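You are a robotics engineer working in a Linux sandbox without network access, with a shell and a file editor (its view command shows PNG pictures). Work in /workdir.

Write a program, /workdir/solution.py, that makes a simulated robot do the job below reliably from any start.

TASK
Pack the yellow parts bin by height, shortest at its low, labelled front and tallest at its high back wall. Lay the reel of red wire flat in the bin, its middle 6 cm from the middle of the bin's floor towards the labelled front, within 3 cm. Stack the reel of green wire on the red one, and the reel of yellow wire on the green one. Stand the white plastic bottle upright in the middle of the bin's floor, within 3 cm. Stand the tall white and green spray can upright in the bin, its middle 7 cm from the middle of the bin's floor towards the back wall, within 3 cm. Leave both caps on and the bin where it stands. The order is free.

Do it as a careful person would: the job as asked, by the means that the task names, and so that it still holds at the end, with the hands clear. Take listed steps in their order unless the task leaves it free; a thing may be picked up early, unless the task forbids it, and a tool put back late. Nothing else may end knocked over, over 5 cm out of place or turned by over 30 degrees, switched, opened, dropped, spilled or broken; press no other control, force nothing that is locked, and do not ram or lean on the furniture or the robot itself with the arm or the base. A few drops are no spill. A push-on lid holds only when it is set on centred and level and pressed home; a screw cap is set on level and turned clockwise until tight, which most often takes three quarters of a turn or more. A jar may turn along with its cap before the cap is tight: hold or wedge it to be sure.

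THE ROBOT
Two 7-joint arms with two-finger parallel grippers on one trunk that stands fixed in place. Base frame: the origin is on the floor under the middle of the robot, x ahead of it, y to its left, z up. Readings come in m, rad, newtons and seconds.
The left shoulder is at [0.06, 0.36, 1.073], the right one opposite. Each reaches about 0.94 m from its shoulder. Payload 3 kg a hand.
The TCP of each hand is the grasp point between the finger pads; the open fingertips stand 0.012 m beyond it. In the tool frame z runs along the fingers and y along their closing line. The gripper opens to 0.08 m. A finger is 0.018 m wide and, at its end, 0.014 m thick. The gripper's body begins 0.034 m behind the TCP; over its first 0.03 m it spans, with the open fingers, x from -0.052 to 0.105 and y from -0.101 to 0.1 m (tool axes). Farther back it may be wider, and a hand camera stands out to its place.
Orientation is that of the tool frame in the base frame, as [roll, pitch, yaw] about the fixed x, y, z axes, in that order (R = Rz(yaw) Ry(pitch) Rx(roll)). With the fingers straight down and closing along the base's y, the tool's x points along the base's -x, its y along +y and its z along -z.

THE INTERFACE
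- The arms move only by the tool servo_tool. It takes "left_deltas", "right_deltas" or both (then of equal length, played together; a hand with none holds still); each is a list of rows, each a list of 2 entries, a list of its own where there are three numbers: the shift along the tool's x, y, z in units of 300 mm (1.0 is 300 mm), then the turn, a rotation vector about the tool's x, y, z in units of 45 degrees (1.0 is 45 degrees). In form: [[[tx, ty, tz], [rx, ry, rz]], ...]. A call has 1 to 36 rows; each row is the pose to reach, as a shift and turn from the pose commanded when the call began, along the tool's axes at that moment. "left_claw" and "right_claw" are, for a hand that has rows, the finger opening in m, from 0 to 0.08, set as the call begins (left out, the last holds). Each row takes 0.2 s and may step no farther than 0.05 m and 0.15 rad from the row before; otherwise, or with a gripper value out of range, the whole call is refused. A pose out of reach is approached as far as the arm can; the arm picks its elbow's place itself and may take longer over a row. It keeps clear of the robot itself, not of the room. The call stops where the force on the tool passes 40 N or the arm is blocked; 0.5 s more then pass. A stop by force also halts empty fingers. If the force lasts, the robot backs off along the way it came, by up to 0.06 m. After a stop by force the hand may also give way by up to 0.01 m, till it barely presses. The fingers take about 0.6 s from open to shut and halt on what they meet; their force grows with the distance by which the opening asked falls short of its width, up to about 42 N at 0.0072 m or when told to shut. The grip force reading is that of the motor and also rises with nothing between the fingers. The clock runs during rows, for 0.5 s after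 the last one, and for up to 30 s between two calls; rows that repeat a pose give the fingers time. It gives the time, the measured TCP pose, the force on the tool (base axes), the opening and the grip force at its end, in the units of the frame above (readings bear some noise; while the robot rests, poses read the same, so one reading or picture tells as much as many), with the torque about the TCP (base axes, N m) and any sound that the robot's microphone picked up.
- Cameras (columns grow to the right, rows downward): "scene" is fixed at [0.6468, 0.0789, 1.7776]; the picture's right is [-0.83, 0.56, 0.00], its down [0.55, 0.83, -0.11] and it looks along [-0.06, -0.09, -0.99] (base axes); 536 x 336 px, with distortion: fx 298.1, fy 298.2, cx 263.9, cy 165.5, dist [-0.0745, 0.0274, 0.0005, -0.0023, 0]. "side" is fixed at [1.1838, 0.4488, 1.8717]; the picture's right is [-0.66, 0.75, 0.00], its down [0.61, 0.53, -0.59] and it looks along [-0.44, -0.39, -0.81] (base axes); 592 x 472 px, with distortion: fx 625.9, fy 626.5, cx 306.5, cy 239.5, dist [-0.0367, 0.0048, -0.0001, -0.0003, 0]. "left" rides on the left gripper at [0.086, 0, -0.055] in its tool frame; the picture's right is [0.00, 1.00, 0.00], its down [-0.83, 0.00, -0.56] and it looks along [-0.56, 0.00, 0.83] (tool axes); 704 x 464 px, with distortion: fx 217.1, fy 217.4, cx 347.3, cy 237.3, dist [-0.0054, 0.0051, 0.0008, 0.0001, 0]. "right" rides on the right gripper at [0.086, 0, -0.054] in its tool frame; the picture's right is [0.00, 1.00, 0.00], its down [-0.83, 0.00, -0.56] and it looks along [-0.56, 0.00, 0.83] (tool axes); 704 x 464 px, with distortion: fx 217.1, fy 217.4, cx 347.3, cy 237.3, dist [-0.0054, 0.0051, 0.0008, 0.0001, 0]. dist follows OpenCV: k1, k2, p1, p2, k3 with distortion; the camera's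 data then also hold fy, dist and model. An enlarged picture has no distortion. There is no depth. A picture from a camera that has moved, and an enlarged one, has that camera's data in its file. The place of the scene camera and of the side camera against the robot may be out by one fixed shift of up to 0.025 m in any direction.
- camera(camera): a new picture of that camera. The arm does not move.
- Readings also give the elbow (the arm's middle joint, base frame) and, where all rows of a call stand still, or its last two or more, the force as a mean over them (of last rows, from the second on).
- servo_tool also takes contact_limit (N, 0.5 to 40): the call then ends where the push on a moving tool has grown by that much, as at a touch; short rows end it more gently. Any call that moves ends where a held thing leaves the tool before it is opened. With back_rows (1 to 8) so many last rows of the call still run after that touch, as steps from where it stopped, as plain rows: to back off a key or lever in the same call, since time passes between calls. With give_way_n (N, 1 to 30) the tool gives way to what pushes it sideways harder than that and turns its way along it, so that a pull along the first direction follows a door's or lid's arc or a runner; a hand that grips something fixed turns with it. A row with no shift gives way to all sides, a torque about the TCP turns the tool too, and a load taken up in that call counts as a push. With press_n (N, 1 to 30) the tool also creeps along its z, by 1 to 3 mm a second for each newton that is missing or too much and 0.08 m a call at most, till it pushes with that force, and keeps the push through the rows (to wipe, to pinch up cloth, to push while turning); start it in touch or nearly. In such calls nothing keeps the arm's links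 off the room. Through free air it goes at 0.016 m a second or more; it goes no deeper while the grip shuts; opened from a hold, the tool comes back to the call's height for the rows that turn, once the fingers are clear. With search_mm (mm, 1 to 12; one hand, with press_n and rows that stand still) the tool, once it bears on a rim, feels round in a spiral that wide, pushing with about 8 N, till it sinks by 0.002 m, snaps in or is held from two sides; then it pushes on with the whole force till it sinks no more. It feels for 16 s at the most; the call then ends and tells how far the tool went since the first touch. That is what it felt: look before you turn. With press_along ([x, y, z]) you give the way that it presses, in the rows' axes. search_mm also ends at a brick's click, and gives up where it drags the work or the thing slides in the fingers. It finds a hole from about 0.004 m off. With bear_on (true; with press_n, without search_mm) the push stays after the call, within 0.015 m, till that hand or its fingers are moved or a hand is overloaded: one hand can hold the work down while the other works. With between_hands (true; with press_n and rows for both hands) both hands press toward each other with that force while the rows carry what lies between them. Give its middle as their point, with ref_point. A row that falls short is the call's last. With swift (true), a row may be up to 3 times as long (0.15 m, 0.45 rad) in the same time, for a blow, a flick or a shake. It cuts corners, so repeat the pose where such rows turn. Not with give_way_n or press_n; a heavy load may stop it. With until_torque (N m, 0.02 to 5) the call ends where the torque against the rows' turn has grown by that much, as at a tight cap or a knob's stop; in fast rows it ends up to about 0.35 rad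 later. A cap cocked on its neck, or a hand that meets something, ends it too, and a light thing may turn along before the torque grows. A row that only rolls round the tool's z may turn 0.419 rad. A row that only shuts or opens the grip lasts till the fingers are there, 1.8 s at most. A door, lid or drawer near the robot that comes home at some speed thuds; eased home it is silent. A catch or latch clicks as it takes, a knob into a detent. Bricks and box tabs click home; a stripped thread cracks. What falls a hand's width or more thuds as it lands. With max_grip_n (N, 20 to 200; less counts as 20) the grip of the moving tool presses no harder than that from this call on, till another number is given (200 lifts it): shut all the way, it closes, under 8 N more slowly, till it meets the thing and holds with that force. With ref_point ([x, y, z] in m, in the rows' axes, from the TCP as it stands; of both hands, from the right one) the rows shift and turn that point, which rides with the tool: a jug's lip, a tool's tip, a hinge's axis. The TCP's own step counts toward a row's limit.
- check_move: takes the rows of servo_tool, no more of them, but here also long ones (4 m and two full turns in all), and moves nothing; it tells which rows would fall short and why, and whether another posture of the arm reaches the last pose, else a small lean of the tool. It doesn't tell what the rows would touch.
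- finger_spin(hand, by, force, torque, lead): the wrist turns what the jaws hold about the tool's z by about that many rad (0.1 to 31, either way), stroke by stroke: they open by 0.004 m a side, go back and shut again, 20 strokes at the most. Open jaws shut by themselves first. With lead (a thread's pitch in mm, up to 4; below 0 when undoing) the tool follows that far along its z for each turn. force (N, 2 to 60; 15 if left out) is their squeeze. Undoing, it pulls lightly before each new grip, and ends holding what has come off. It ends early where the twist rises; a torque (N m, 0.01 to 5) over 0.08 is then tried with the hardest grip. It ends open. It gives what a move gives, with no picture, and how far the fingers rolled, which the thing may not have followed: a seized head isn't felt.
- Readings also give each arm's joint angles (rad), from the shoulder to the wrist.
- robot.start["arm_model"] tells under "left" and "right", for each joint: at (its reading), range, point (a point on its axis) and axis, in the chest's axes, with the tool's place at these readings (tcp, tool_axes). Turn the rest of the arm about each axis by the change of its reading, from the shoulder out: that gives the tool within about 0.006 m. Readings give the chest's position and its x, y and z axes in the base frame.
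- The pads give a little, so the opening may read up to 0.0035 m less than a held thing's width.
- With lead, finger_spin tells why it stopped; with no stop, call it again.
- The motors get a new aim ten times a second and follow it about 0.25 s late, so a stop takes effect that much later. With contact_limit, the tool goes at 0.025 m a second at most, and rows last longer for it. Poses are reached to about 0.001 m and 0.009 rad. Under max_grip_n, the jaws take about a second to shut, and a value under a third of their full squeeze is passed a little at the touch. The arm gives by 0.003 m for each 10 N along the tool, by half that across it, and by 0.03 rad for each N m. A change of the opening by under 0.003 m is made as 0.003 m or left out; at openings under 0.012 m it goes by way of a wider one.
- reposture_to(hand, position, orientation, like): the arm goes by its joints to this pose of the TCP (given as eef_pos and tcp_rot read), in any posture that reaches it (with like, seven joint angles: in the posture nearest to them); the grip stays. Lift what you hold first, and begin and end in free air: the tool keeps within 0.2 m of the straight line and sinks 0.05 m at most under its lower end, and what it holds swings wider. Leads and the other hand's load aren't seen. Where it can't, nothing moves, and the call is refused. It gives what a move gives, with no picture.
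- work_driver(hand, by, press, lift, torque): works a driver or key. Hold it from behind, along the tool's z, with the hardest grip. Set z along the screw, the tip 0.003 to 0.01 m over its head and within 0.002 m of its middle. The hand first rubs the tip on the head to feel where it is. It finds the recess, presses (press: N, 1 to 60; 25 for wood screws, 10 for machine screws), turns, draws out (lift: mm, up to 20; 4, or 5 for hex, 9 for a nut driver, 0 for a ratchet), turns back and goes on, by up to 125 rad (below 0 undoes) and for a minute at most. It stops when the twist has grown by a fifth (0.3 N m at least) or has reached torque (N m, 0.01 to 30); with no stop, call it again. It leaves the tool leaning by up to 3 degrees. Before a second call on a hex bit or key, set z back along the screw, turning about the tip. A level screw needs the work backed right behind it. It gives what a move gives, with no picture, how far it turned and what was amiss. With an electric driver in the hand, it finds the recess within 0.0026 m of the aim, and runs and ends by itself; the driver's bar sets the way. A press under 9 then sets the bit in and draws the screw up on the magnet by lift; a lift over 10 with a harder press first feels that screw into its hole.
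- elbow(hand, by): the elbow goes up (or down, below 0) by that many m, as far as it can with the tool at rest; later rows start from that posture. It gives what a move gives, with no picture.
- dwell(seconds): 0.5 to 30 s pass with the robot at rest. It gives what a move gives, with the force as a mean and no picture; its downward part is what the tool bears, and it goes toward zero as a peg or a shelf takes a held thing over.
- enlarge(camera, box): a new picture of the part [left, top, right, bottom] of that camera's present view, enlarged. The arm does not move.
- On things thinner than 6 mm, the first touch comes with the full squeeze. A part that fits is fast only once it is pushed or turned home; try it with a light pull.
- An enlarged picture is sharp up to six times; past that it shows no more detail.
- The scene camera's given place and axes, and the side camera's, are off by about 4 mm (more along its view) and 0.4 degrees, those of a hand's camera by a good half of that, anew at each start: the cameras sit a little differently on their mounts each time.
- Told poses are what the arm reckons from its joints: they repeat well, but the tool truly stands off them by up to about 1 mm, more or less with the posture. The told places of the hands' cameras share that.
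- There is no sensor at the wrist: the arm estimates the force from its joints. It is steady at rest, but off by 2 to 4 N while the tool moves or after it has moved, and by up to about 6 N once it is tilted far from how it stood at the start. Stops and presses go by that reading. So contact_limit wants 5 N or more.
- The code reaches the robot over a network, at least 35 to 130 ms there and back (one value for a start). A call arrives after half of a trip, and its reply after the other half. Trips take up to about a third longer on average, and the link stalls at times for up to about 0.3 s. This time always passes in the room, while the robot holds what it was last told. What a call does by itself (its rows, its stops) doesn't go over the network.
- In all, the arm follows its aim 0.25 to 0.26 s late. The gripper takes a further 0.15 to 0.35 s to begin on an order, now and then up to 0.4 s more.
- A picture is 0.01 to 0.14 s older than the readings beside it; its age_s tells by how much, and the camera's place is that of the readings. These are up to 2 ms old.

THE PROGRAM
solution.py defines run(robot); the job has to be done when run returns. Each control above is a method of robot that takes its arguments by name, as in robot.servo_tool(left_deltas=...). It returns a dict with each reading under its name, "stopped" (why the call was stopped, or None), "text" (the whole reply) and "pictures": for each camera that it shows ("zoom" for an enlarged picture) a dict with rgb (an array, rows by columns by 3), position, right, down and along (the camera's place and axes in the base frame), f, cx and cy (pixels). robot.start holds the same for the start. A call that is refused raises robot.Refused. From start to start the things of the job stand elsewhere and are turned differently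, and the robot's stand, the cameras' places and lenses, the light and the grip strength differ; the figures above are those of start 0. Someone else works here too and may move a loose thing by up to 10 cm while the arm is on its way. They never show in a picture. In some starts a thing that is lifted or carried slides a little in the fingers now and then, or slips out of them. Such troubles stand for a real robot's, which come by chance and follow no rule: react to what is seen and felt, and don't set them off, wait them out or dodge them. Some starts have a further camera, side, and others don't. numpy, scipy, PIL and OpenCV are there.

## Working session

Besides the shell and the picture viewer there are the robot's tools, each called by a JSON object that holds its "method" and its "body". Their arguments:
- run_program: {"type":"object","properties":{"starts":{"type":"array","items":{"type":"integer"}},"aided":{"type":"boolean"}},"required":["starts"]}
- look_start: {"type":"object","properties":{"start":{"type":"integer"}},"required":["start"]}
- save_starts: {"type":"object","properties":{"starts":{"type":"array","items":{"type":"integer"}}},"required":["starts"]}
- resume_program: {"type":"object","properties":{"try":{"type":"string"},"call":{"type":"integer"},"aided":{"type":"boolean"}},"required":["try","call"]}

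Start 0 reads:
t: 0.0
left_eef_pos: [0.5446, 0.2622, 1.0378]
left_tcp_rot: [3.142, -0.002, -3.14]
left_force: [0.0, 0.0, 0.0]
left_torque: [0.0, 0.0, 0.0]
left_finger_gap: 0.0799
left_grip_force: 0.0
left_joint angles: [0.103, -0.12, 0.094, 2.299, 0.014, 0.963, 0.188]
left_elbow: [0.103, 0.348, 1.397]
right_eef_pos: [0.4814, -0.2155, 1.0402]
right_tcp_rot: [3.142, 0.0, -3.142]
right_force: [0.0, 0.0, 0.0]
right_torque: [0.0, 0.0, 0.0]
right_finger_gap: 0.0799
right_grip_force: 0.0
right_joint angles: [0.164, -0.272, 0.162, 2.45, 0.052, 0.96, 0.288]
right_elbow: [0.051, -0.348, 1.3989]
chest position: [-0.0001, 0.0001, 1.0729]
chest axes: [[1.0, 0.0, 0.0], [0.0, 1.0, 0.0], [0.0, 0.0, 1.0]]
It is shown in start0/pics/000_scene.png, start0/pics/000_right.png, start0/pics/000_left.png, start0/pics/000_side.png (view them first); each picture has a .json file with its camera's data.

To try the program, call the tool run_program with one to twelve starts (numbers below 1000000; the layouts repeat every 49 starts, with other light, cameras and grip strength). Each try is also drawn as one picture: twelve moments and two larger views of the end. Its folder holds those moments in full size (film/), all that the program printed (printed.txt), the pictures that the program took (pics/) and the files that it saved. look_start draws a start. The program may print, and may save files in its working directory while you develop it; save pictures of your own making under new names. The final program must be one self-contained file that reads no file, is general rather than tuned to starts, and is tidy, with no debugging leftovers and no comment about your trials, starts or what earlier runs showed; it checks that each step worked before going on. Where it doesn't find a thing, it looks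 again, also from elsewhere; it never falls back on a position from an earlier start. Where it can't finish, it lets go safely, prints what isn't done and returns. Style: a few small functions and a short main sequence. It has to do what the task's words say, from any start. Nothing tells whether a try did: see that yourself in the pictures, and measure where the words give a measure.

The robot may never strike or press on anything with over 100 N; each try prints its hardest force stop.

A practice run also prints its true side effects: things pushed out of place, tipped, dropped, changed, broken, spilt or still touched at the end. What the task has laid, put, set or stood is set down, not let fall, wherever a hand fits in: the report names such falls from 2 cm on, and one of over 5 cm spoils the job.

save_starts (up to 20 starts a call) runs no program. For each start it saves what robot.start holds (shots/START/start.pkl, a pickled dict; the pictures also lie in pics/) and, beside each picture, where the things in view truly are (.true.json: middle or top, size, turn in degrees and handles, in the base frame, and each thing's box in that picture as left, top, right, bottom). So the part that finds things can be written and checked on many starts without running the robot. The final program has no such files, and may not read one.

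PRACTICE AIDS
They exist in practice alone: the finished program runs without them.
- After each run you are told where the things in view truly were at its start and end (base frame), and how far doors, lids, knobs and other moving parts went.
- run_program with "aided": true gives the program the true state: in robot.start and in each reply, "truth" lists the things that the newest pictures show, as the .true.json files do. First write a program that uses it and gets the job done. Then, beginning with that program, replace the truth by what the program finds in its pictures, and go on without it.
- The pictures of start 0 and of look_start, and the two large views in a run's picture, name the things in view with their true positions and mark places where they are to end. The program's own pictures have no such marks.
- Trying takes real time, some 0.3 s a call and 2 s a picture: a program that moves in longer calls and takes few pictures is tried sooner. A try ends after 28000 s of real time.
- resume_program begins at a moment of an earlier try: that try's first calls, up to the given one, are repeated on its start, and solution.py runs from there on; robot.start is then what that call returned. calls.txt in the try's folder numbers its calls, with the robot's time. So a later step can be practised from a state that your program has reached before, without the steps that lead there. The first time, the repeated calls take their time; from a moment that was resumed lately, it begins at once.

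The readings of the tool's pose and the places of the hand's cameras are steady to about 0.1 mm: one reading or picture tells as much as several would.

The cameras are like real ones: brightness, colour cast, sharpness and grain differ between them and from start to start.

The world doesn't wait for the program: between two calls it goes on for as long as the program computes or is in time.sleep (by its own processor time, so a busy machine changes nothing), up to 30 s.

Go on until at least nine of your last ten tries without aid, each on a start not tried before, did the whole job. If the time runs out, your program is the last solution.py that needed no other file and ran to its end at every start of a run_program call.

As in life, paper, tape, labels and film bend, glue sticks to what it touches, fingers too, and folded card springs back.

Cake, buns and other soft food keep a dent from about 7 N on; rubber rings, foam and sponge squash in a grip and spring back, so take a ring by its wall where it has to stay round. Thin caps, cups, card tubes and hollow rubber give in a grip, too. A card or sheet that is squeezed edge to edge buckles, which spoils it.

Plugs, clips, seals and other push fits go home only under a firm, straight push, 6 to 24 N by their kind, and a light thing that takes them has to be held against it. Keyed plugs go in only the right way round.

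```bash
cd /workdir; ls -laR . | head -50; cat start0/pics/*.json; nproc; free -g; python3 -V
```

```text
.:
total 16
drwxr-xr-x  4 agent agent 4096 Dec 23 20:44 .
drwxr-xr-x 22 root  root  4096 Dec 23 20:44 ..
drwxr-xr-x  2 agent agent 4096 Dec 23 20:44 pics
drwxr-xr-x  3 agent agent 4096 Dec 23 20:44 start0

./pics:
total 8
drwxr-xr-x 2 agent agent 4096 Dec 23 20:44 .
drwxr-xr-x 4 agent agent 4096 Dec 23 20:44 ..

./start0:
total 12
drwxr-xr-x 3 agent agent 4096 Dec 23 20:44 .
drwxr-xr-x 4 agent agent 4096 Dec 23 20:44 ..
drwxr-xr-x 2 agent agent 4096 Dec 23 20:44 pics

./start0/pics:
total 1748
drwxr-xr-x 2 agent agent   4096 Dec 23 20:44 .
drwxr-xr-x 3 agent agent   4096 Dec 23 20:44 ..
-rw-r--r-- 1 agent agent    271 Jan  1  1970 000_left.json
-rw-r--r-- 1 agent agent 479372 Jan  1  1970 000_left.png
-rw-r--r-- 1 agent agent    275 Jan  1  1970 000_right.json
-rw-r--r-- 1 agent agent 498716 Jan  1  1970 000_right.png
-rw-r--r-- 1 agent agent    276 Jan  1  1970 000_scene.json
-rw-r--r-- 1 agent agent 304587 Jan  1  1970 000_scene.png
-rw-r--r-- 1 agent agent    278 Jan  1  1970 000_side.json
-rw-r--r-- 1 agent agent 472040 Jan  1  1970 000_side.png
{"position": [0.4588, 0.2608, 1.0933], "right": [-0.0014, 1.0, -0.0], "down": [0.8289, 0.0012, 0.5594], "along": [0.5594, 0.0009, -0.8289], "f": 217.1, "cx": 347.3, "cy": 237.3, "fy": 217.4, "dist": [-0.0054, 0.0051, 0.0008, 0.0001, 0], "model": "radial", "age_s": 0.035}{"position": [0.3959, -0.2157, 1.0941], "right": [-0.0001, 1.0, 0.0006], "down": [0.8281, -0.0003, 0.5607], "along": [0.5607, 0.0006, -0.8281], "f": 217.1, "cx": 347.3, "cy": 237.3, "fy": 217.4, "dist": [-0.0054, 0.0051, 0.0008, 0.0001, 0], "model": "radial", "age_s": 0.044}{"position": [0.6468, 0.0789, 1.7776], "right": [-0.8315, 0.5555, 0.0], "down": [0.5521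, 0.8263, -0.1116], "along": [-0.062, -0.0928, -0.9938], "f": 298.1, "cx": 263.9, "cy": 165.5, "fy": 298.2, "dist": [-0.0745, 0.0274, 0.0005, -0.0023, 0], "model": "radial", "age_s": 0.115}{"position": [1.1838, 0.4488, 1.8717], "right": [-0.6614, 0.7501, 0.0], "down": [0.6052, 0.5337, -0.5907], "along": [-0.4431, -0.3907, -0.8069], "f": 625.9, "cx": 306.5, "cy": 239.5, "fy": 626.5, "dist": [-0.0367, 0.0048, -0.0001, -0.0003, 0], "model": "radial", "age_s": 0.051}2
               total        used        free      shared  buff/cache   available
Mem:               3           0           3           0           0           3
Swap:              0           0           0
Python 3.13.15
```

View /workdir/start0/pics/000_scene.png

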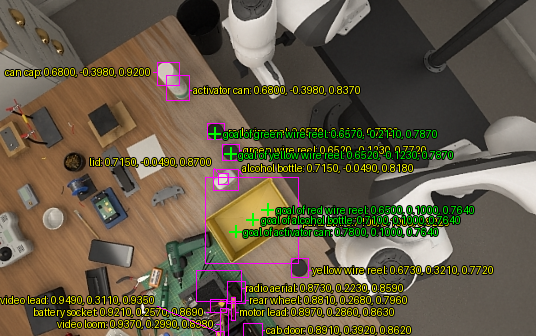

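View /workdir/start0/pics/000_side.png

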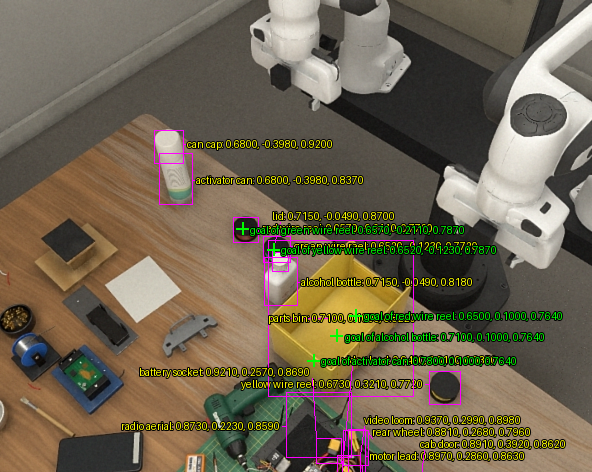

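View /workdir/start0/pics/000_left.png

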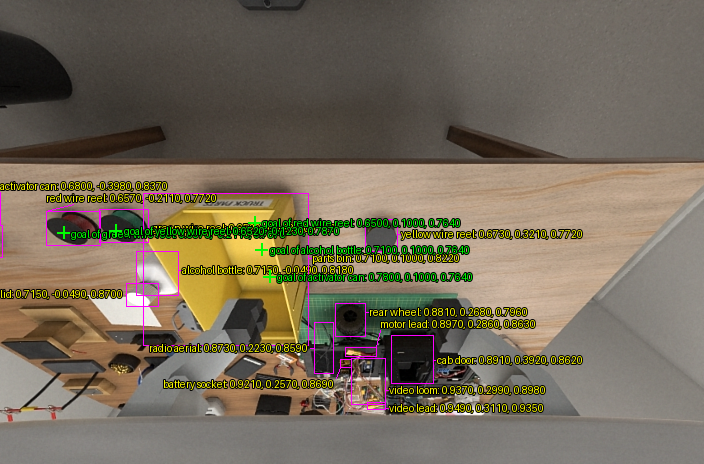

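View /workdir/start0/pics/000_right.png

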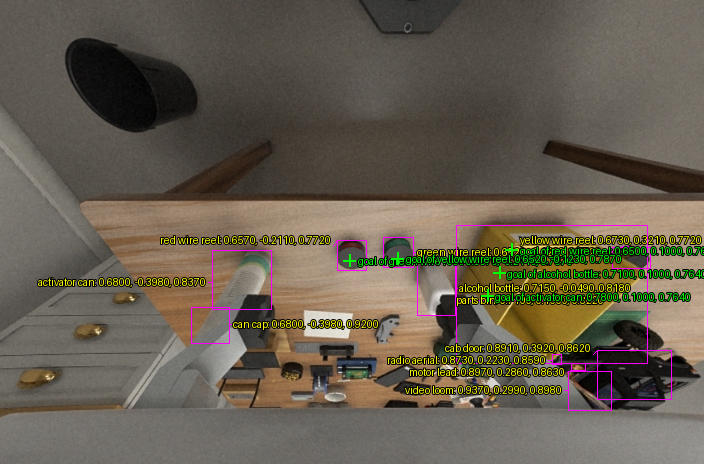

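{"method": "save_starts", "body": {"starts": [0,1,2,3,4,5,6,7,8,9,10,11,12,13,14,15,16,17,18,19]}}

```text
shots/0: start.pkl, pics/000_scene.true.json, pics/000_right.true.json, pics/000_left.true.json, pics/000_side.true.json
shots/1: start.pkl, pics/000_scene.true.json, pics/000_right.true.json, pics/000_left.true.json, pics/000_side.true.json
shots/2: start.pkl, pics/000_scene.true.json, pics/000_right.true.json, pics/000_left.true.json, pics/000_side.true.json
shots/3: start.pkl, pics/000_scene.true.json, pics/000_right.true.json, pics/000_left.true.json, pics/000_side.true.json
shots/4: start.pkl, pics/000_scene.true.json, pics/000_right.true.json, pics/000_left.true.json, pics/000_side.true.json
shots/5: start.pkl, pics/000_scene.true.json, pics/000_right.true.json, pics/000_left.true.json, pics/000_side.true.json
shots/6: start.pkl, pics/000_scene.true.json, pics/000_right.true.json, pics/000_left.true.json, pics/000_side.true.json
shots/7: start.pkl, pics/000_scene.true.json, pics/000_right.true.json, pics/000_left.true.json, pics/000_side.true.json
shots/8: start.pkl, pics/000_scene.true.json, pics/000_right.true.json, pics/000_left.true.json, pics/000_side.true.json
shots/9: start.pkl, pics/000_scene.true.json, pics/000_right.true.json, pics/000_left.true.json, pics/000_side.true.json
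shots/10: start.pkl, pics/000_scene.true.json, pics/000_right.true.json, pics/000_left.true.json, pics/000_side.true.json
shots/11: start.pkl, pics/000_scene.true.json, pics/000_right.true.json, pics/000_left.true.json, pics/000_side.true.json
shots/12: start.pkl, pics/000_scene.true.json, pics/000_right.true.json, pics/000_left.true.json, pics/000_side.true.json
shots/13: start.pkl, pics/000_scene.true.json, pics/000_right.true.json, pics/000_left.true.json, pics/000_side.true.json
shots/14: start.pkl, pics/000_scene.true.json, pics/000_right.true.json, pics/000_left.true.json, pics/000_side.true.json
shots/15: start.pkl, pics/000_scene.true.json, pics/000_right.true.json, pics/000_left.true.json, pics/000_side.true.json
shots/16: start.pkl, pics/000_scene.true.json, pics/000_right.true.json, pics/000_left.true.json, pics/000_side.true.json
shots/17: start.pkl, pics/000_scene.true.json, pics/000_right.true.json, pics/000_left.true.json, pics/000_side.true.json
shots/18: start.pkl, pics/000_scene.true.json, pics/000_right.true.json, pics/000_left.true.json, pics/000_side.true.json
shots/19: start.pkl, pics/000_scene.true.json, pics/000_right.true.json, pics/000_left.true.json, pics/000_side.true.json
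```

{"method": "save_starts", "body": {"starts": [20,21,22,23,24,25,26,27,28,29,30,31,32,33,34,35,36,37,38]}}

```text
shots/20: start.pkl, pics/000_scene.true.json, pics/000_right.true.json, pics/000_left.true.json, pics/000_side.true.json
shots/21: start.pkl, pics/000_scene.true.json, pics/000_right.true.json, pics/000_left.true.json, pics/000_side.true.json
shots/22: start.pkl, pics/000_scene.true.json, pics/000_right.true.json, pics/000_left.true.json, pics/000_side.true.json
shots/23: start.pkl, pics/000_scene.true.json, pics/000_right.true.json, pics/000_left.true.json, pics/000_side.true.json
shots/24: start.pkl, pics/000_scene.true.json, pics/000_right.true.json, pics/000_left.true.json, pics/000_side.true.json
shots/25: start.pkl, pics/000_scene.true.json, pics/000_right.true.json, pics/000_left.true.json, pics/000_side.true.json
shots/26: start.pkl, pics/000_scene.true.json, pics/000_right.true.json, pics/000_left.true.json, pics/000_side.true.json
shots/27: start.pkl, pics/000_scene.true.json, pics/000_right.true.json, pics/000_left.true.json, pics/000_side.true.json
shots/28: start.pkl, pics/000_scene.true.json, pics/000_right.true.json, pics/000_left.true.json, pics/000_side.true.json
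shots/29: start.pkl, pics/000_scene.true.json, pics/000_right.true.json, pics/000_left.true.json, pics/000_side.true.json
shots/30: start.pkl, pics/000_scene.true.json, pics/000_right.true.json, pics/000_left.true.json, pics/000_side.true.json
shots/31: start.pkl, pics/000_scene.true.json, pics/000_right.true.json, pics/000_left.true.json, pics/000_side.true.json
shots/32: start.pkl, pics/000_scene.true.json, pics/000_right.true.json, pics/000_left.true.json, pics/000_side.true.json
shots/33: start.pkl, pics/000_scene.true.json, pics/000_right.true.json, pics/000_left.true.json, pics/000_side.true.json
shots/34: start.pkl, pics/000_scene.true.json, pics/000_right.true.json, pics/000_left.true.json, pics/000_side.true.json
shots/35: start.pkl, pics/000_scene.true.json, pics/000_right.true.json, pics/000_left.true.json, pics/000_side.true.json
shots/36: start.pkl, pics/000_scene.true.json, pics/000_right.true.json, pics/000_left.true.json, pics/000_side.true.json
shots/37: start.pkl, pics/000_scene.true.json, pics/000_right.true.json, pics/000_left.true.json, pics/000_side.true.json
shots/38: start.pkl, pics/000_scene.true.json, pics/000_right.true.json, pics/000_left.true.json, pics/000_side.true.json
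```

```bash
cd /workdir; ls -R shots/0; cat shots/0/pics/000_scene.true.json; python3 -c "
import pickle
d=pickle.load(open('shots/0/start.pkl','rb'))
for k,v in d.items():
    if k=='pictures':
        for c,p in v.items(): print(c,{a:(b if a!='rgb' else b.shape) for a,b in p.items()})
    else: print(k,':',v)
"; pip list 2>/dev/null
```

```text
shots/0:
pics
start.pkl

shots/0/pics:
000_left.json
000_left.png
000_left.true.json
000_right.json
000_right.png
000_right.true.json
000_scene.json
000_scene.png
000_scene.true.json
000_side.json
000_side.png
000_side.true.json
{"time_s": 0.0, "things": [{"name": "red wire reel", "centre": [0.657, -0.211, 0.772], "size": [0.054, 0.053, 0.024], "yaw": -4.0, "tilt": 0, "foot_top_z": [0.76, 0.784], "box": [207, 123, 224, 139]}, {"name": "parts bin", "top": [0.71, 0.1, 0.764], "size": [0.136, 0.221], "yaw": -90.0}, {"name": "green wire reel", "centre": [0.652, -0.123, 0.772], "size": [0.054, 0.053, 0.024], "yaw": 44.0, "tilt": 0, "foot_top_z": [0.76, 0.784], "box": [222, 144, 239, 160]}, {"name": "yellow wire reel", "centre": [0.673, 0.321, 0.772], "size": [0.054, 0.053, 0.024], "yaw": -167.0, "tilt": 0, "foot_top_z": [0.76, 0.784], "box": [291, 258, 308, 277]}, {"name": "alcohol bottle", "centre": [0.715, -0.049, 0.818], "size": [0.068, 0.042, 0.116], "yaw": -176.0, "tilt": 0, "foot_top_z": [0.76, 0.876], "box": [213, 169, 238, 190]}, {"name": "activator can", "centre": [0.68, -0.398, 0.837], "size": [0.052, 0.052, 0.155], "yaw": 15.0, "tilt": 0, "foot_top_z": [0.76, 0.915], "box": [166, 75, 189, 100]}, {"name": "can cap", "centre": [0.68, -0.398, 0.92], "size": [0.053, 0.053, 0.051], "yaw": 15.0, "tilt": 0, "foot_top_z": [0.894, 0.945], "box": [157, 62, 179, 85]}, {"name": "lid", "centre": [0.715, -0.049, 0.87], "size": [0.031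, 0.031, 0.019], "yaw": -176.0, "tilt": 0, "foot_top_z": [0.86, 0.879], "box": [218, 173, 228, 184]}, {"name": "parts bin", "centre": [0.71, 0.1, 0.822], "size": [0.15, 0.235, 0.125], "yaw": -90.0, "tilt": 0, "foot_top_z": [0.76, 0.885], "handles": [[0.596, 0.1, 0.825]], "box": [205, 177, 298, 263]}, {"name": "radio aerial", "centre": [0.873, 0.223, 0.859], "moves": "turns", "axis": [0.0, -1.0, 0.0], "pivot": [0.978, 0.21, 0.864], "now": 0.6, "shut_open": [-45.0, 3.0], "box": [196, 270, 241, 301]}, {"name": "motor lead", "centre": [0.897, 0.286, 0.863], "moves": "turns", "axis": [-1.0, 0.0, 0.0], "pivot": [0.922, 0.323, 0.849], "now": -0.0, "shut_open": [0.0, 60.0], "box": [231, 297, 235, 320]}, {"name": "cab door", "centre": [0.891, 0.392, 0.862], "handles": [[0.889, 0.368, 0.867]], "moves": "turns", "axis": [0.0, 0.0, -1.0], "pivot": [0.887, 0.432, 0.85], "now": 0.0, "shut_open": [0.0, 65.0], "box": [243, 323, 262, 343]}, {"name": "battery socket", "centre": [0.921, 0.257, 0.869], "moves": "turns", "axis": [0.0, -1.0, 0.0], "pivot": [0.953, 0.257, 0.862], "now": 0.0, "shut_open": [-25.0, 0.0], "box": [210, 299, 226, 312]}, {"name": "rear wheel", "centre": [0.881, 0.268, 0.796], "moves": "turns", "axis": [-1.0, 0.0, 0.0], "pivot": [0.881, 0.268, 0.796], "now": 0.0, "shut_open": [0.0, 360.0], "box": [227, 281, 245, 303]}, {"name": "video loom", "centre": [0.937, 0.299, 0.898], "moves": "turns", "axis": [-0.33, -0.63, -0.7], "pivot": [0.952, 0.332, 0.929], "now": -0.0, "shut_open": [-25.0, 25.0], "box": [220, 308, 228, 341]}, {"name": "video lead", "centre": [0.949, 0.311, 0.935], "moves": "turns", "axis": [1.0, 0.0, 0.0], "pivot": [0.947, 0.333, 0.931], "now": 0.0, "shut_open": [-50.0, 50.0], "box": [216, 331, 224, 341]}]}stopped : None
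text : t: 0.0
left_eef_pos: [0.5446, 0.2622, 1.0378]
left_tcp_rot: [3.142, -0.002, -3.14]
left_force: [0.0, 0.0, 0.0]
left_torque: [0.0, 0.0, 0.0]
left_finger_gap: 0.0799
left_grip_force: 0.0
left_joint angles: [0.103, -0.12, 0.094, 2.299, 0.014, 0.963, 0.188]
left_elbow: [0.103, 0.348, 1.397]
right_eef_pos: [0.4814, -0.2155, 1.0402]
right_tcp_rot: [3.142, 0.0, -3.142]
right_force: [0.0, 0.0, 0.0]
right_torque: [0.0, 0.0, 0.0]
right_finger_gap: 0.0799
right_grip_force: 0.0
right_joint angles: [0.164, -0.272, 0.162, 2.45, 0.052, 0.96, 0.288]
right_elbow: [0.051, -0.348, 1.3989]
chest position: [-0.0001, 0.0001, 1.0729]
chest axes: [[1.0, 0.0, 0.0], [0.0, 1.0, 0.0], [0.0, 0.0, 1.0]]
t : 0.0
left_eef_pos : [0.5446, 0.2622, 1.0378]
left_tcp_rot : [3.142, -0.002, -3.14]
left_force : [0.0, 0.0, 0.0]
left_torque : [0.0, 0.0, 0.0]
left_finger_gap : 0.0799
left_grip_force : 0.0
left_joint angles : [0.103, -0.12, 0.094, 2.299, 0.014, 0.963, 0.188]
left_elbow : [0.103, 0.348, 1.397]
right_eef_pos : [0.4814, -0.2155, 1.0402]
right_tcp_rot : [3.142, 0.0, -3.142]
right_force : [0.0, 0.0, 0.0]
right_torque : [0.0, 0.0, 0.0]
right_finger_gap : 0.0799
right_grip_force : 0.0
right_joint angles : [0.164, -0.272, 0.162, 2.45, 0.052, 0.96, 0.288]
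right_elbow : [0.051, -0.348, 1.3989]
chest position : [-0.0001, 0.0001, 1.0729]
chest axes : [[1.0, 0.0, 0.0], [0.0, 1.0, 0.0], [0.0, 0.0, 1.0]]
scene {'position': array([0.6468, 0.0789, 1.7776]), 'right': array([-0.8315,  0.5555,  0.    ]), 'down': array([ 0.5521,  0.8263, -0.1116]), 'along': array([-0.062 , -0.0928, -0.9938]), 'f': 298.1, 'cx': 263.9, 'cy': 165.5, 'fy': 298.2, 'dist': array([-0.0745,  0.0274,  0.0005, -0.0023,  0.    ]), 'model': 'radial', 'age_s': 0.115, 'rgb': (336, 536, 3)}
right {'position': array([ 0.3959, -0.2157,  1.0941]), 'right': array([-1.e-04,  1.e+00,  6.e-04]), 'down': array([ 8.281e-01, -3.000e-04,  5.607e-01]), 'along': array([ 5.607e-01,  6.000e-04, -8.281e-01]), 'f': 217.1, 'cx': 347.3, 'cy': 237.3, 'fy': 217.4, 'dist': array([-0.0054,  0.0051,  0.0008,  0.0001,  0.    ]), 'model': 'radial', 'age_s': 0.044, 'rgb': (464, 704, 3)}
left {'position': array([0.4588, 0.2608, 1.0933]), 'right': array([-0.0014,  1.    , -0.    ]), 'down': array([0.8289, 0.0012, 0.5594]), 'along': array([ 0.5594,  0.0009, -0.8289]), 'f': 217.1, 'cx': 347.3, 'cy': 237.3, 'fy': 217.4, 'dist': array([-0.0054,  0.0051,  0.0008,  0.0001,  0.    ]), 'model': 'radial', 'age_s': 0.035, 'rgb': (464, 704, 3)}
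side {'position': array([1.1838, 0.4488, 1.8717]), 'right': array([-0.6614,  0.7501,  0.    ]), 'down': array([ 0.6052,  0.5337, -0.5907]), 'along': array([-0.4431, -0.3907, -0.8069]), 'f': 625.9, 'cx': 306.5, 'cy': 239.5, 'fy': 626.5, 'dist': array([-0.0367,  0.0048, -0.0001, -0.0003,  0.    ]), 'model': 'radial', 'age_s': 0.051, 'rgb': (472, 592, 3)}
arm_model : {'left': {'at': [0.10263, -0.12025, 0.09425, 2.29808, 0.01449, 0.96429, 0.18919], 'range': [[-2.86234, 2.86234], [-1.72788, 1.72788], [-2.86234, 2.86234], [0.10472, 3.03687], [-2.86234, 2.86234], [-0.57596, 3.12414], [-3.64774, 2.07694]], 'point': [[0.06, 0.36, 0.0], [0.06, 0.36, 0.0], [0.0223, 0.3639, 0.3137], [0.1026, 0.3478, 0.3236], [0.4584, 0.2789, 0.172], [0.4584, 0.2789, 0.172], [0.5447, 0.2624, 0.0649]], 'axis': [[0.0, 0.0, -1.0], [0.1024, 0.9947, 0.0], [0.1193, -0.0123, -0.9928], [0.1949, 0.9808, 0.0113], [-0.8065, 0.1537, 0.571], [0.1868, 0.9824, -0.0006], [0.0012, 0.0004, 1.0]], 'slides': [False, False, False, False, False, False, False], 'tcp': [0.5446, 0.2623, -0.0351], 'tool_axes': [[-1.0, -0.0013, 0.0012], [-0.0013, 1.0, -0.0004], [-0.0012, -0.0004, -1.0]]}, 'right': {'at': [0.16336, -0.27314, 0.16179, 2.45062, 0.05306, 0.96045, 0.28868], 'range': [[-2.86234, 2.86234], [-1.72788, 1.72788], [-2.86234, 2.86234], [0.10472, 3.03687], [-2.86234, 2.86234], [-0.57596, 3.12414], [-3.64774, 2.07694]], 'point': [[0.06, -0.36, 0.0], [0.06, -0.36, 0.0], [-0.0241, -0.3739, 0.3043], [0.0511, -0.348, 0.3262], [0.3969, -0.2406, 0.174], [0.3969, -0.2406, 0.174], [0.4813, -0.2155, 0.0671]], 'axis': [[0.0, 0.0, 1.0], [-0.1627, 0.9867, 0.0], [-0.2661, -0.0439, 0.9629], [-0.3136, 0.9485, -0.0435], [0.786, 0.2337, -0.5724], [-0.285, 0.9585, 0.0], [0.0008, 0.0002, -1.0]], 'slides': [False, False, False, False, False, False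, False], 'tcp': [0.4814, -0.2155, -0.0329], 'tool_axes': [[-1.0, -0.0003, -0.0008], [-0.0003, 1.0, 0.0002], [0.0008, 0.0002, -1.0]]}}
```

```bash
cd /workdir; cat > lib_dev.py <<'E'
import json,glob,pickle,numpy as np
def truth(s):
    T={}
    for f in sorted(glob.glob(f'shots/{s}/pics/*.true.json')):
        for t in json.load(open(f))['things']:
            n=t['name']
            if n=='parts bin' and 'top' in t: n='floor'
            T.setdefault(n,t)
    return T
def start(s): return pickle.load(open(f'shots/{s}/start.pkl','rb'))
E
python3 -c "
from lib_dev import *
for s in range(39):
    T=truth(s); d=start(s)
    o=f'{s:2d} '
    for n in ['parts bin','red wire reel','green wire reel','yellow wire reel','alcohol bottle','activator can']:
        t=T.get(n)
        o+=f\"{n[:3]} {t['centre'][0]:.3f} {t['centre'][1]:6.3f} {t['yaw'] if n[0] in 'p' or n[:2]=='al' else 0:5.0f} | \" if t else n+' none | '
    print(o, T['parts bin']['foot_top_z'], list(d['pictures']))
for s in range(39):
    T=truth(s); d=start(s)
    print(s,d['left_eef_pos'],d['right_eef_pos'],d['chest position'],d['pictures']['scene']['position'],d['pictures']['scene']['f'],d['pictures']['scene']['rgb'].shape,d['pictures']['left']['f'],d['pictures']['left']['rgb'].shape, [T[n]['size'] for n in ['parts bin','red wire reel','alcohol bottle','activator can']])
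"; python3 -c "import cv2,scipy,numpy;print(cv2.__version__,scipy.__version__,numpy.__version__)"; python3 -c "import matplotlib"; python3 -c "import sklearn"; python3 -c "import torch"
```

```text
 0 par 0.710  0.100   -90 | red 0.657 -0.211     0 | gre 0.652 -0.123     0 | yel 0.673  0.321     0 | alc 0.715 -0.049  -176 | act 0.680 -0.398     0 |  [0.76, 0.885] ['scene', 'right', 'left', 'side']
 1 par 0.760  0.050   -90 | red 0.713 -0.256     0 | gre 0.717 -0.141     0 | yel 0.712  0.202     0 | alc 0.809 -0.113  -101 | act 0.705 -0.387     0 |  [0.76, 0.885] ['scene', 'right', 'left', 'side']
 2 par 0.757 -0.058   -92 | red 0.690 -0.300     0 | gre 0.690 -0.180     0 | yel 0.737  0.265     0 | alc 0.756 -0.251   -85 | act 0.747 -0.406     0 |  [0.76, 0.885] ['scene', 'right', 'left', 'side']
 3 par 0.696  0.102   -34 | red 0.640 -0.260     0 | gre 0.622 -0.096     0 | yel 0.647  0.359     0 | alc 0.719 -0.189  -123 | act 0.571 -0.243     0 |  [0.76, 0.885] ['scene', 'right', 'left', 'side']
 4 par 0.701  0.013   -85 | red 0.631 -0.288     0 | gre 0.634 -0.198     0 | yel 0.661  0.225     0 | alc 0.729 -0.366  -134 | act 0.733 -0.135     0 |  [0.76, 0.885] ['scene', 'right', 'left', 'side']
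 5 par 0.660  0.100   -90 | red 0.616 -0.235     0 | gre 0.640 -0.125     0 | yel 0.604  0.325     0 | alc 0.736 -0.032  -102 | act 0.693 -0.259     0 |  [0.76, 0.885] ['scene', 'right', 'left', 'side']
 6 par 0.740  0.014   -91 | red 0.668 -0.267     0 | gre 0.671 -0.129     0 | yel 0.705  0.202     0 | alc 0.830 -0.150   -90 | act 0.764 -0.424     0 |  [0.76, 0.885] ['scene', 'right', 'left', 'side']
 7 par 0.710  0.100   -90 | red 0.664 -0.253     0 | gre 0.654 -0.119     0 | yel 0.670  0.244     0 | alc 0.757 -0.125   -60 | act 0.752 -0.294     0 |  [0.76, 0.885] ['scene', 'right', 'left', 'side']
 8 par 0.760  0.100   -90 | red 0.685 -0.241     0 | gre 0.681 -0.098     0 | yel 0.721  0.276     0 | alc 0.840 -0.145  -164 | act 0.838 -0.367     0 |  [0.76, 0.885] ['scene', 'right', 'left', 'side']
 9 par 0.661  0.064  -171 | red 0.590 -0.250     0 | gre 0.590 -0.130     0 | yel 0.639  0.353     0 | alc 0.708 -0.182   -72 | act 0.566 -0.329     0 |  [0.76, 0.885] ['scene', 'right', 'left', 'side']
10 par 0.742  0.039   -55 | red 0.687 -0.327     0 | gre 0.697 -0.188     0 | yel 0.705  0.282     0 | alc 0.830 -0.150   -90 | act 0.770 -0.316     0 |  [0.76, 0.885] ['scene', 'right', 'left', 'side']
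11 par 0.710  0.100   -90 | red 0.622 -0.198     0 | gre 0.640 -0.080     0 | yel 0.664  0.267     0 | alc 0.780 -0.100   -90 | act 0.791 -0.327     0 |  [0.76, 0.885] ['scene', 'right', 'left', 'side']
12 par 0.710  0.050   -90 | red 0.677 -0.239     0 | gre 0.663 -0.114     0 | yel 0.676  0.366     0 | alc 0.741 -0.107   180 | act 0.608 -0.392     0 |  [0.76, 0.885] ['scene', 'right', 'left', 'side']
13 par 0.716  0.024   174 | red 0.645 -0.313     0 | gre 0.641 -0.216     0 | yel 0.675  0.270     0 | alc 0.794 -0.234    -7 | act 0.799 -0.338     0 |  [0.76, 0.885] ['scene', 'right', 'left', 'side']
14 par 0.710  0.050   -90 | red 0.652 -0.239     0 | gre 0.657 -0.111     0 | yel 0.683  0.366     0 | alc 0.754 -0.162   -25 | act 0.766 -0.237     0 |  [0.76, 0.885] ['scene', 'right', 'left', 'side']
15 par 0.710  0.050   -90 | red 0.635 -0.273     0 | gre 0.635 -0.154     0 | yel 0.675  0.291     0 | alc 0.806 -0.372   113 | act 0.793 -0.167     0 |  [0.76, 0.885] ['scene', 'right', 'left', 'side']
16 par 0.710  0.100   -90 | red 0.626 -0.214     0 | gre 0.626 -0.123     0 | yel 0.670  0.272     0 | alc 0.749 -0.061   -30 | act 0.807 -0.417     0 |  [0.76, 0.885] ['scene', 'right', 'left', 'side']
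17 par 0.643  0.003   -40 | red 0.597 -0.327     0 | gre 0.573 -0.205     0 | yel 0.603  0.284     0 | alc 0.673 -0.235   -59 | act 0.668 -0.514     0 |  [0.76, 0.885] ['scene', 'right', 'left', 'side']
18 par 0.760  0.000   -90 | red 0.718 -0.329     0 | gre 0.695 -0.170     0 | yel 0.735  0.147     0 | alc 0.754 -0.420  -122 | act 0.820 -0.331     0 |  [0.76, 0.885] ['scene', 'right', 'left', 'side']
19 par 0.710  0.050   -90 | red 0.649 -0.240     0 | gre 0.660 -0.138     0 | yel 0.687  0.268     0 | alc 0.766 -0.084    28 | act 0.791 -0.221     0 |  [0.76, 0.885] ['scene', 'right', 'left', 'side']
20 par 0.710  0.100   -90 | red 0.631 -0.272     0 | gre 0.649 -0.164     0 | yel 0.678  0.329     0 | alc 0.690 -0.034   -91 | act 0.710 -0.375     0 |  [0.76, 0.885] ['scene', 'right', 'left', 'side']
21 par 0.710  0.050   -90 | red 0.645 -0.320     0 | gre 0.651 -0.196     0 | yel 0.671  0.221     0 | alc 0.761 -0.218   177 | act 0.766 -0.334     0 |  [0.76, 0.885] ['scene', 'right', 'left', 'side']
22 par 0.760  0.050   -90 | red 0.671 -0.258     0 | gre 0.674 -0.113     0 | yel 0.705  0.334     0 | alc 0.784 -0.089   179 | act 0.846 -0.339     0 |  [0.76, 0.885] ['scene', 'right', 'left', 'side']
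23 par 0.760  0.050   -90 | red 0.681 -0.309     0 | gre 0.684 -0.164     0 | yel 0.701  0.228     0 | alc 0.690 -0.078   -88 | act 0.829 -0.105     0 |  [0.76, 0.885] ['scene', 'right', 'left', 'side']
24 par 0.696 -0.013   -74 | red 0.650 -0.284     0 | gre 0.682 -0.178     0 | yel 0.666  0.144     0 | alc 0.780 -0.200   -90 | act 0.723 -0.537     0 |  [0.76, 0.885] ['scene', 'right', 'left', 'side']
25 par 0.760  0.050   -90 | red 0.705 -0.255     0 | gre 0.709 -0.144     0 | yel 0.713  0.317     0 | alc 0.718 -0.354   -79 | act 0.851 -0.089     0 |  [0.76, 0.885] ['scene', 'right', 'left', 'side']
26 par 0.710  0.050   -90 | red 0.640 -0.319     0 | gre 0.643 -0.149     0 | yel 0.684  0.276     0 | alc 0.732 -0.118   -68 | act 0.797 -0.375     0 |  [0.76, 0.885] ['scene', 'right', 'left', 'side']
27 par 0.710  0.050   -90 | red 0.621 -0.258     0 | gre 0.624 -0.149     0 | yel 0.659  0.291     0 | alc 0.669 -0.351    32 | act 0.780 -0.318     0 |  [0.76, 0.885] ['scene', 'right', 'left', 'side']
28 par 0.698  0.068  -113 | red 0.643 -0.232     0 | gre 0.636 -0.149     0 | yel 0.680  0.265     0 | alc 0.720 -0.126    94 | act 0.770 -0.359     0 |  [0.76, 0.885] ['scene', 'right', 'left', 'side']
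29 par 0.660  0.100   -90 | red 0.614 -0.185     0 | gre 0.608 -0.071     0 | yel 0.632  0.402     0 | alc 0.730 -0.100   -90 | act 0.729 -0.267     0 |  [0.76, 0.885] ['scene', 'right', 'left', 'side']
30 par 0.660  0.050   -90 | red 0.588 -0.277     0 | gre 0.609 -0.173     0 | yel 0.635  0.301     0 | alc 0.729 -0.093  -131 | act 0.745 -0.234     0 |  [0.76, 0.885] ['scene', 'right', 'left', 'side']
31 par 0.710  0.050   -90 | red 0.664 -0.295     0 | gre 0.659 -0.155     0 | yel 0.675  0.205     0 | alc 0.791 -0.336    90 | act 0.782 -0.438     0 |  [0.76, 0.885] ['scene', 'right', 'left', 'side']
32 par 0.710  0.000   -90 | red 0.640 -0.300     0 | gre 0.628 -0.168     0 | yel 0.659  0.145     0 | alc 0.780 -0.200   -90 | act 0.823 -0.563     0 |  [0.76, 0.885] ['scene', 'right', 'left', 'side']
33 par 0.697  0.110  -124 | red 0.658 -0.191     0 | gre 0.655 -0.078     0 | yel 0.686  0.410     0 | alc 0.778 -0.192    -2 | act 0.665 -0.376     0 |  [0.76, 0.885] ['scene', 'right', 'left', 'side']
34 par 0.710  0.050   -90 | red 0.665 -0.305     0 | gre 0.646 -0.205     0 | yel 0.653  0.216     0 | alc 0.722 -0.188   -81 | act 0.789 -0.364     0 |  [0.76, 0.885] ['scene', 'right', 'left', 'side']
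35 par 0.660  0.050   -90 | red 0.590 -0.250     0 | gre 0.614 -0.167     0 | yel 0.622  0.313     0 | alc 0.677 -0.310    48 | act 0.668 -0.485     0 |  [0.76, 0.885] ['scene', 'right', 'left', 'side']
36 par 0.642  0.056  -111 | red 0.592 -0.324     0 | gre 0.561 -0.128     0 | yel 0.592  0.247     0 | alc 0.687 -0.134    -7 | act 0.735 -0.442     0 |  [0.76, 0.885] ['scene', 'right', 'left', 'side']
37 par 0.743  0.087  -118 | red 0.706 -0.270     0 | gre 0.689 -0.108     0 | yel 0.724  0.333     0 | alc 0.816 -0.127    -2 | act 0.838 -0.283     0 |  [0.76, 0.885] ['scene', 'right', 'left', 'side']
38 par 0.760  0.050   -90 | red 0.706 -0.283     0 | gre 0.687 -0.117     0 | yel 0.726  0.335     0 | alc 0.827 -0.126    60 | act 0.727 -0.460     0 |  [0.76, 0.885] ['scene', 'right', 'left', 'side']
0 [0.5446, 0.2622, 1.0378] [0.4814, -0.2155, 1.0402] [-0.0001, 0.0001, 1.0729] [0.6468 0.0789 1.7776] 298.1 (336, 536, 3) 217.1 (464, 704, 3) [[0.15, 0.235, 0.125], [0.054, 0.053, 0.024], [0.068, 0.042, 0.116], [0.052, 0.052, 0.155]]
1 [0.6555, 0.1678, 1.0688] [0.554, -0.246, 1.0117] [-0.0001, 0.0, 1.073] [ 1.0489 -0.0397  2.0286] 422.0 (336, 536, 3) 217.1 (464, 704, 3) [[0.15, 0.235, 0.125], [0.054, 0.053, 0.024], [0.068, 0.042, 0.116], [0.052, 0.052, 0.155]]
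2 [0.4798, 0.0727, 1.0326] [0.5442, -0.3216, 1.0054] [0.0, 0.0001, 1.0729] [ 0.7685 -0.0769  1.7723] 334.2 (336, 536, 3) 217.1 (464, 704, 3) [[0.15, 0.235, 0.125], [0.054, 0.053, 0.024], [0.068, 0.042, 0.116], [0.052, 0.052, 0.155]]
3 [0.5036, 0.1635, 1.0596] [0.5659, -0.3104, 1.031] [0.0, 0.0001, 1.0728] [0.7651 0.0465 1.741 ] 422.0 (336, 536, 3) 217.1 (464, 704, 3) [[0.15, 0.235, 0.125], [0.054, 0.053, 0.024], [0.068, 0.042, 0.116], [0.052, 0.052, 0.155]]
4 [0.6698, 0.1426, 1.0269] [0.5491, -0.3416, 0.9877] [-0.0, 0.0001, 1.073] [ 0.5369 -0.2389  1.7324] 364.0 (336, 536, 3) 217.1 (464, 704, 3) [[0.15, 0.235, 0.125], [0.054, 0.053, 0.024], [0.068, 0.042, 0.116], [0.052, 0.052, 0.155]]
5 [0.5648, 0.1905, 1.0637] [0.4638, -0.2333, 1.0747] [0.0001, -0.0001, 1.073] [0.7257 0.1347 1.7073] 351.6 (336, 536, 3) 217.1 (464, 704, 3) [[0.15, 0.235, 0.125], [0.054, 0.053, 0.024], [0.068, 0.042, 0.116], [0.052, 0.052, 0.155]]
6 [0.4987, 0.1704, 1.033] [0.5306, -0.3265, 1.0909] [0.0002, -0.0, 1.0731] [0.4952 0.0082 1.7405] 415.3 (336, 536, 3) 217.1 (464, 704, 3) [[0.15, 0.235, 0.125], [0.054, 0.053, 0.024], [0.068, 0.042, 0.116], [0.052, 0.052, 0.155]]
7 [0.5853, 0.1863, 1.0188] [0.4909, -0.2791, 1.0175] [0.0, 0.0001, 1.0732] [ 0.8925 -0.1042  1.6548] 371.4 (336, 536, 3) 217.1 (464, 704, 3) [[0.15, 0.235, 0.125], [0.054, 0.053, 0.024], [0.068, 0.042, 0.116], [0.052, 0.052, 0.155]]
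8 [0.5375, 0.1649, 1.059] [0.5592, -0.2181, 1.0887] [-0.0001, 0.0001, 1.0731] [ 0.6455 -0.2897  1.733 ] 300.9 (336, 536, 3) 217.1 (464, 704, 3) [[0.15, 0.235, 0.125], [0.054, 0.053, 0.024], [0.068, 0.042, 0.116], [0.052, 0.052, 0.155]]
9 [0.6519, 0.1844, 1.0149] [0.6005, -0.2681, 1.0673] [0.0, 0.0001, 1.0731] [0.8118 0.0116 1.7218] 422.0 (336, 536, 3) 217.1 (464, 704, 3) [[0.15, 0.235, 0.125], [0.054, 0.053, 0.024], [0.068, 0.042, 0.116], [0.052, 0.052, 0.155]]
10 [0.6328, 0.1927, 1.0597] [0.4509, -0.2703, 1.0452] [0.0001, 0.0001, 1.0729] [ 0.6241 -0.1394  1.7487] 300.0 (336, 536, 3) 217.1 (464, 704, 3) [[0.15, 0.235, 0.125], [0.054, 0.053, 0.024], [0.068, 0.042, 0.116], [0.052, 0.052, 0.155]]
11 [0.6206, 0.2224, 1.0687] [0.5007, -0.1859, 1.0621] [0.0, -0.0, 1.073] [ 0.5336 -0.2325  1.7341] 422.0 (336, 536, 3) 217.1 (464, 704, 3) [[0.15, 0.235, 0.125], [0.054, 0.053, 0.024], [0.068, 0.042, 0.116], [0.052, 0.052, 0.155]]
12 [0.5924, 0.1851, 1.0524] [0.5427, -0.2612, 1.0225] [-0.0002, 0.0001, 1.0731] [0.6726 0.0059 1.8082] 417.1 (336, 536, 3) 217.1 (464, 704, 3) [[0.15, 0.235, 0.125], [0.054, 0.053, 0.024], [0.068, 0.042, 0.116], [0.052, 0.052, 0.155]]
13 [0.6461, 0.1568, 0.9933] [0.5796, -0.3024, 1.0823] [-0.0001, -0.0002, 1.0731] [0.9364 0.0282 1.6903] 422.0 (336, 536, 3) 217.1 (464, 704, 3) [[0.15, 0.235, 0.125], [0.054, 0.053, 0.024], [0.068, 0.042, 0.116], [0.052, 0.052, 0.155]]
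14 [0.631, 0.2682, 1.0266] [0.6222, -0.2735, 1.0426] [0.0001, 0.0, 1.0731] [0.7575 0.0979 1.7212] 414.4 (336, 536, 3) 217.1 (464, 704, 3) [[0.15, 0.235, 0.125], [0.054, 0.053, 0.024], [0.068, 0.042, 0.116], [0.052, 0.052, 0.155]]
15 [0.5988, 0.2568, 1.0613] [0.5523, -0.2934, 1.0635] [0.0, -0.0, 1.073] [0.6449 0.0363 1.7874] 263.2 (336, 536, 3) 217.1 (464, 704, 3) [[0.15, 0.235, 0.125], [0.054, 0.053, 0.024], [0.068, 0.042, 0.116], [0.052, 0.052, 0.155]]
16 [0.4922, 0.2359, 1.0423] [0.5159, -0.2707, 0.9996] [-0.0002, -0.0001, 1.073] [ 0.8205 -0.0499  1.7706] 422.0 (336, 536, 3) 217.1 (464, 704, 3) [[0.15, 0.235, 0.125], [0.054, 0.053, 0.024], [0.068, 0.042, 0.116], [0.052, 0.052, 0.155]]
17 [0.5319, 0.1625, 1.0806] [0.5056, -0.3281, 0.9875] [-0.0002, -0.0001, 1.073] [0.914  0.009  1.7724] 393.8 (336, 536, 3) 217.1 (464, 704, 3) [[0.15, 0.235, 0.125], [0.054, 0.053, 0.024], [0.068, 0.042, 0.116], [0.052, 0.052, 0.155]]
18 [0.5137, 0.1319, 1.0241] [0.6052, -0.3418, 1.0382] [-0.0, 0.0001, 1.0731] [ 0.9357 -0.1371  1.6943] 422.0 (336, 536, 3) 217.1 (464, 704, 3) [[0.15, 0.235, 0.125], [0.054, 0.053, 0.024], [0.068, 0.042, 0.116], [0.052, 0.052, 0.155]]
19 [0.583, 0.2753, 0.9975] [0.5883, -0.266, 1.013] [-0.0, 0.0002, 1.073] [0.5645 0.1098 1.6876] 299.2 (336, 536, 3) 217.1 (464, 704, 3) [[0.15, 0.235, 0.125], [0.054, 0.053, 0.024], [0.068, 0.042, 0.116], [0.052, 0.052, 0.155]]
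20 [0.6509, 0.2505, 1.0252] [0.5095, -0.1995, 1.0227] [-0.0, -0.0001, 1.0729] [ 0.8167 -0.1139  1.7405] 342.6 (336, 536, 3) 217.1 (464, 704, 3) [[0.15, 0.235, 0.125], [0.054, 0.053, 0.024], [0.068, 0.042, 0.116], [0.052, 0.052, 0.155]]
21 [0.6271, 0.2016, 1.0423] [0.5131, -0.3252, 1.0173] [0.0001, 0.0001, 1.073] [ 0.6391 -0.239   1.712 ] 299.2 (336, 536, 3) 217.1 (464, 704, 3) [[0.15, 0.235, 0.125], [0.054, 0.053, 0.024], [0.068, 0.042, 0.116], [0.052, 0.052, 0.155]]
22 [0.5889, 0.1769, 1.0437] [0.5923, -0.2377, 0.9944] [-0.0, 0.0, 1.073] [0.8864 0.0149 1.7594] 422.0 (336, 536, 3) 217.1 (464, 704, 3) [[0.15, 0.235, 0.125], [0.054, 0.053, 0.024], [0.068, 0.042, 0.116], [0.052, 0.052, 0.155]]
23 [0.6247, 0.17, 1.0849] [0.6361, -0.235, 1.0297] [0.0001, 0.0001, 1.0731] [ 0.7548 -0.2761  1.6761] 301.7 (336, 536, 3) 217.1 (464, 704, 3) [[0.15, 0.235, 0.125], [0.054, 0.053, 0.024], [0.068, 0.042, 0.116], [0.052, 0.052, 0.155]]
24 [0.5112, 0.0908, 1.0467] [0.5989, -0.3424, 1.0881] [-0.0003, 0.0002, 1.073] [ 0.7593 -0.405   1.755 ] 273.8 (336, 536, 3) 217.1 (464, 704, 3) [[0.15, 0.235, 0.125], [0.054, 0.053, 0.024], [0.068, 0.042, 0.116], [0.052, 0.052, 0.155]]
25 [0.5753, 0.1494, 1.0787] [0.639, -0.2744, 1.0645] [0.0, -0.0, 1.0729] [ 0.9009 -0.0776  1.7473] 378.2 (336, 536, 3) 217.1 (464, 704, 3) [[0.15, 0.235, 0.125], [0.054, 0.053, 0.024], [0.068, 0.042, 0.116], [0.052, 0.052, 0.155]]
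26 [0.6172, 0.2053, 0.9888] [0.5397, -0.2928, 1.0005] [-0.0001, -0.0, 1.073] [ 0.6741 -0.2186  1.7555] 256.6 (336, 536, 3) 217.1 (464, 704, 3) [[0.15, 0.235, 0.125], [0.054, 0.053, 0.024], [0.068, 0.042, 0.116], [0.052, 0.052, 0.155]]
27 [0.5696, 0.171, 1.0847] [0.5997, -0.2867, 1.091] [-0.0, 0.0, 1.0731] [0.6725 0.0552 2.1159] 422.0 (336, 536, 3) 217.1 (464, 704, 3) [[0.15, 0.235, 0.125], [0.054, 0.053, 0.024], [0.068, 0.042, 0.116], [0.052, 0.052, 0.155]]
28 [0.6368, 0.2408, 1.0757] [0.6105, -0.2727, 1.0807] [-0.0, -0.0001, 1.073] [0.8902 0.0036 1.7027] 417.4 (336, 536, 3) 217.1 (464, 704, 3) [[0.15, 0.235, 0.125], [0.054, 0.053, 0.024], [0.068, 0.042, 0.116], [0.052, 0.052, 0.155]]
29 [0.5332, 0.1817, 1.0252] [0.6088, -0.2151, 1.0255] [-0.0001, 0.0001, 1.0731] [0.6589 0.2993 1.7447] 313.0 (336, 536, 3) 217.1 (464, 704, 3) [[0.15, 0.235, 0.125], [0.054, 0.053, 0.024], [0.068, 0.042, 0.116], [0.052, 0.052, 0.155]]
30 [0.6043, 0.2341, 1.045] [0.5079, -0.2605, 1.0426] [-0.0, 0.0001, 1.0731] [ 0.7579 -0.2229  1.6549] 324.6 (336, 536, 3) 217.1 (464, 704, 3) [[0.15, 0.235, 0.125], [0.054, 0.053, 0.024], [0.068, 0.042, 0.116], [0.052, 0.052, 0.155]]
31 [0.665, 0.1304, 0.9985] [0.4905, -0.3334, 1.0189] [-0.0001, -0.0001, 1.073] [ 0.4911 -0.2956  1.7439] 422.0 (336, 536, 3) 217.1 (464, 704, 3) [[0.15, 0.235, 0.125], [0.054, 0.053, 0.024], [0.068, 0.042, 0.116], [0.052, 0.052, 0.155]]
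32 [0.6528, 0.1431, 1.0622] [0.6076, -0.3345, 1.0515] [0.0001, 0.0001, 1.0729] [ 0.8808 -0.4343  1.7498] 241.9 (336, 536, 3) 217.1 (464, 704, 3) [[0.15, 0.235, 0.125], [0.054, 0.053, 0.024], [0.068, 0.042, 0.116], [0.052, 0.052, 0.155]]
33 [0.6289, 0.2562, 1.0629] [0.6345, -0.2684, 1.0255] [-0.0002, 0.0001, 1.073] [1.0586 0.0962 2.0765] 422.0 (336, 536, 3) 217.1 (464, 704, 3) [[0.15, 0.235, 0.125], [0.054, 0.053, 0.024], [0.068, 0.042, 0.116], [0.052, 0.052, 0.155]]
34 [0.6291, 0.1783, 1.0285] [0.5483, -0.2494, 1.0305] [-0.0, -0.0, 1.073] [ 0.7041 -0.0868  2.1004] 422.0 (336, 536, 3) 217.1 (464, 704, 3) [[0.15, 0.235, 0.125], [0.054, 0.053, 0.024], [0.068, 0.042, 0.116], [0.052, 0.052, 0.155]]
35 [0.5437, 0.0933, 1.0007] [0.5282, -0.3633, 1.0206] [0.0001, 0.0, 1.073] [ 0.6528 -0.2663  1.8148] 244.1 (336, 536, 3) 217.1 (464, 704, 3) [[0.15, 0.235, 0.125], [0.054, 0.053, 0.024], [0.068, 0.042, 0.116], [0.052, 0.052, 0.155]]
36 [0.6194, 0.1896, 1.0413] [0.6078, -0.3435, 1.0407] [0.0, -0.0002, 1.0729] [0.9064 0.0739 2.0858] 422.0 (336, 536, 3) 217.1 (464, 704, 3) [[0.15, 0.235, 0.125], [0.054, 0.053, 0.024], [0.068, 0.042, 0.116], [0.052, 0.052, 0.155]]
37 [0.5598, 0.212, 1.0248] [0.58, -0.2893, 1.0877] [-0.0, 0.0, 1.0729] [0.7982 0.1675 1.7335] 340.1 (336, 536, 3) 217.1 (464, 704, 3) [[0.15, 0.235, 0.125], [0.054, 0.053, 0.024], [0.068, 0.042, 0.116], [0.052, 0.052, 0.155]]
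38 [0.6077, 0.1767, 0.9903] [0.4875, -0.273, 1.0444] [-0.0, -0.0002, 1.073] [0.84  0.058 1.801] 377.1 (336, 536, 3) 217.1 (464, 704, 3) [[0.15, 0.235, 0.125], [0.054, 0.053, 0.024], [0.068, 0.042, 0.116], [0.052, 0.052, 0.155]]
4.12.0 1.16.1 2.3.5Traceback (most recent call last):
  File "<string>", line 1, in <module>
    import matplotlib
ModuleNotFoundError: No module named 'matplotlib'
Traceback (most recent call last):
  File "<string>", line 1, in <module>
    import sklearn
ModuleNotFoundError: No module named 'sklearn'
Traceback (most recent call last):
  File "<string>", line 1, in <module>
    import torch
ModuleNotFoundError: No module named 'torch'
```

```bash
cd /workdir; mkdir -p dev; cat > montage.py <<'E'
import sys,cv2,numpy as np
def montage(files,out,cols,scale=1.0,labels=None):
    ims=[cv2.imread(f) if isinstance(f,str) else f for f in files]
    ims=[cv2.resize(i,None,fx=scale,fy=scale,interpolation=cv2.INTER_CUBIC if scale>1 else cv2.INTER_AREA) for i in ims]
    h=max(i.shape[0] for i in ims); w=max(i.shape[1] for i in ims)
    rows=(len(ims)+cols-1)//cols
    M=np.zeros((rows*h,cols*w,3),np.uint8)
    for k,i in enumerate(ims):
        r,c=divmod(k,cols); M[r*h:r*h+i.shape[0],c*w:c*w+i.shape[1]]=i
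        if labels: cv2.putText(M,str(labels[k]),(c*w+4,r*h+16),0,0.55,(255,0,255),2)
    cv2.imwrite(out,M)
E
python3 -c "
from montage import *
montage([f'shots/{s}/pics/000_scene.png' for s in range(12)],'dev/m0.png',3,1,list(range(12)))
montage([f'shots/{s}/pics/000_side.png' for s in [0,3,9,13,17,23]],'dev/m1.png',3,1,[0,3,9,13,17,23])
"
```

```text
(no output)
```

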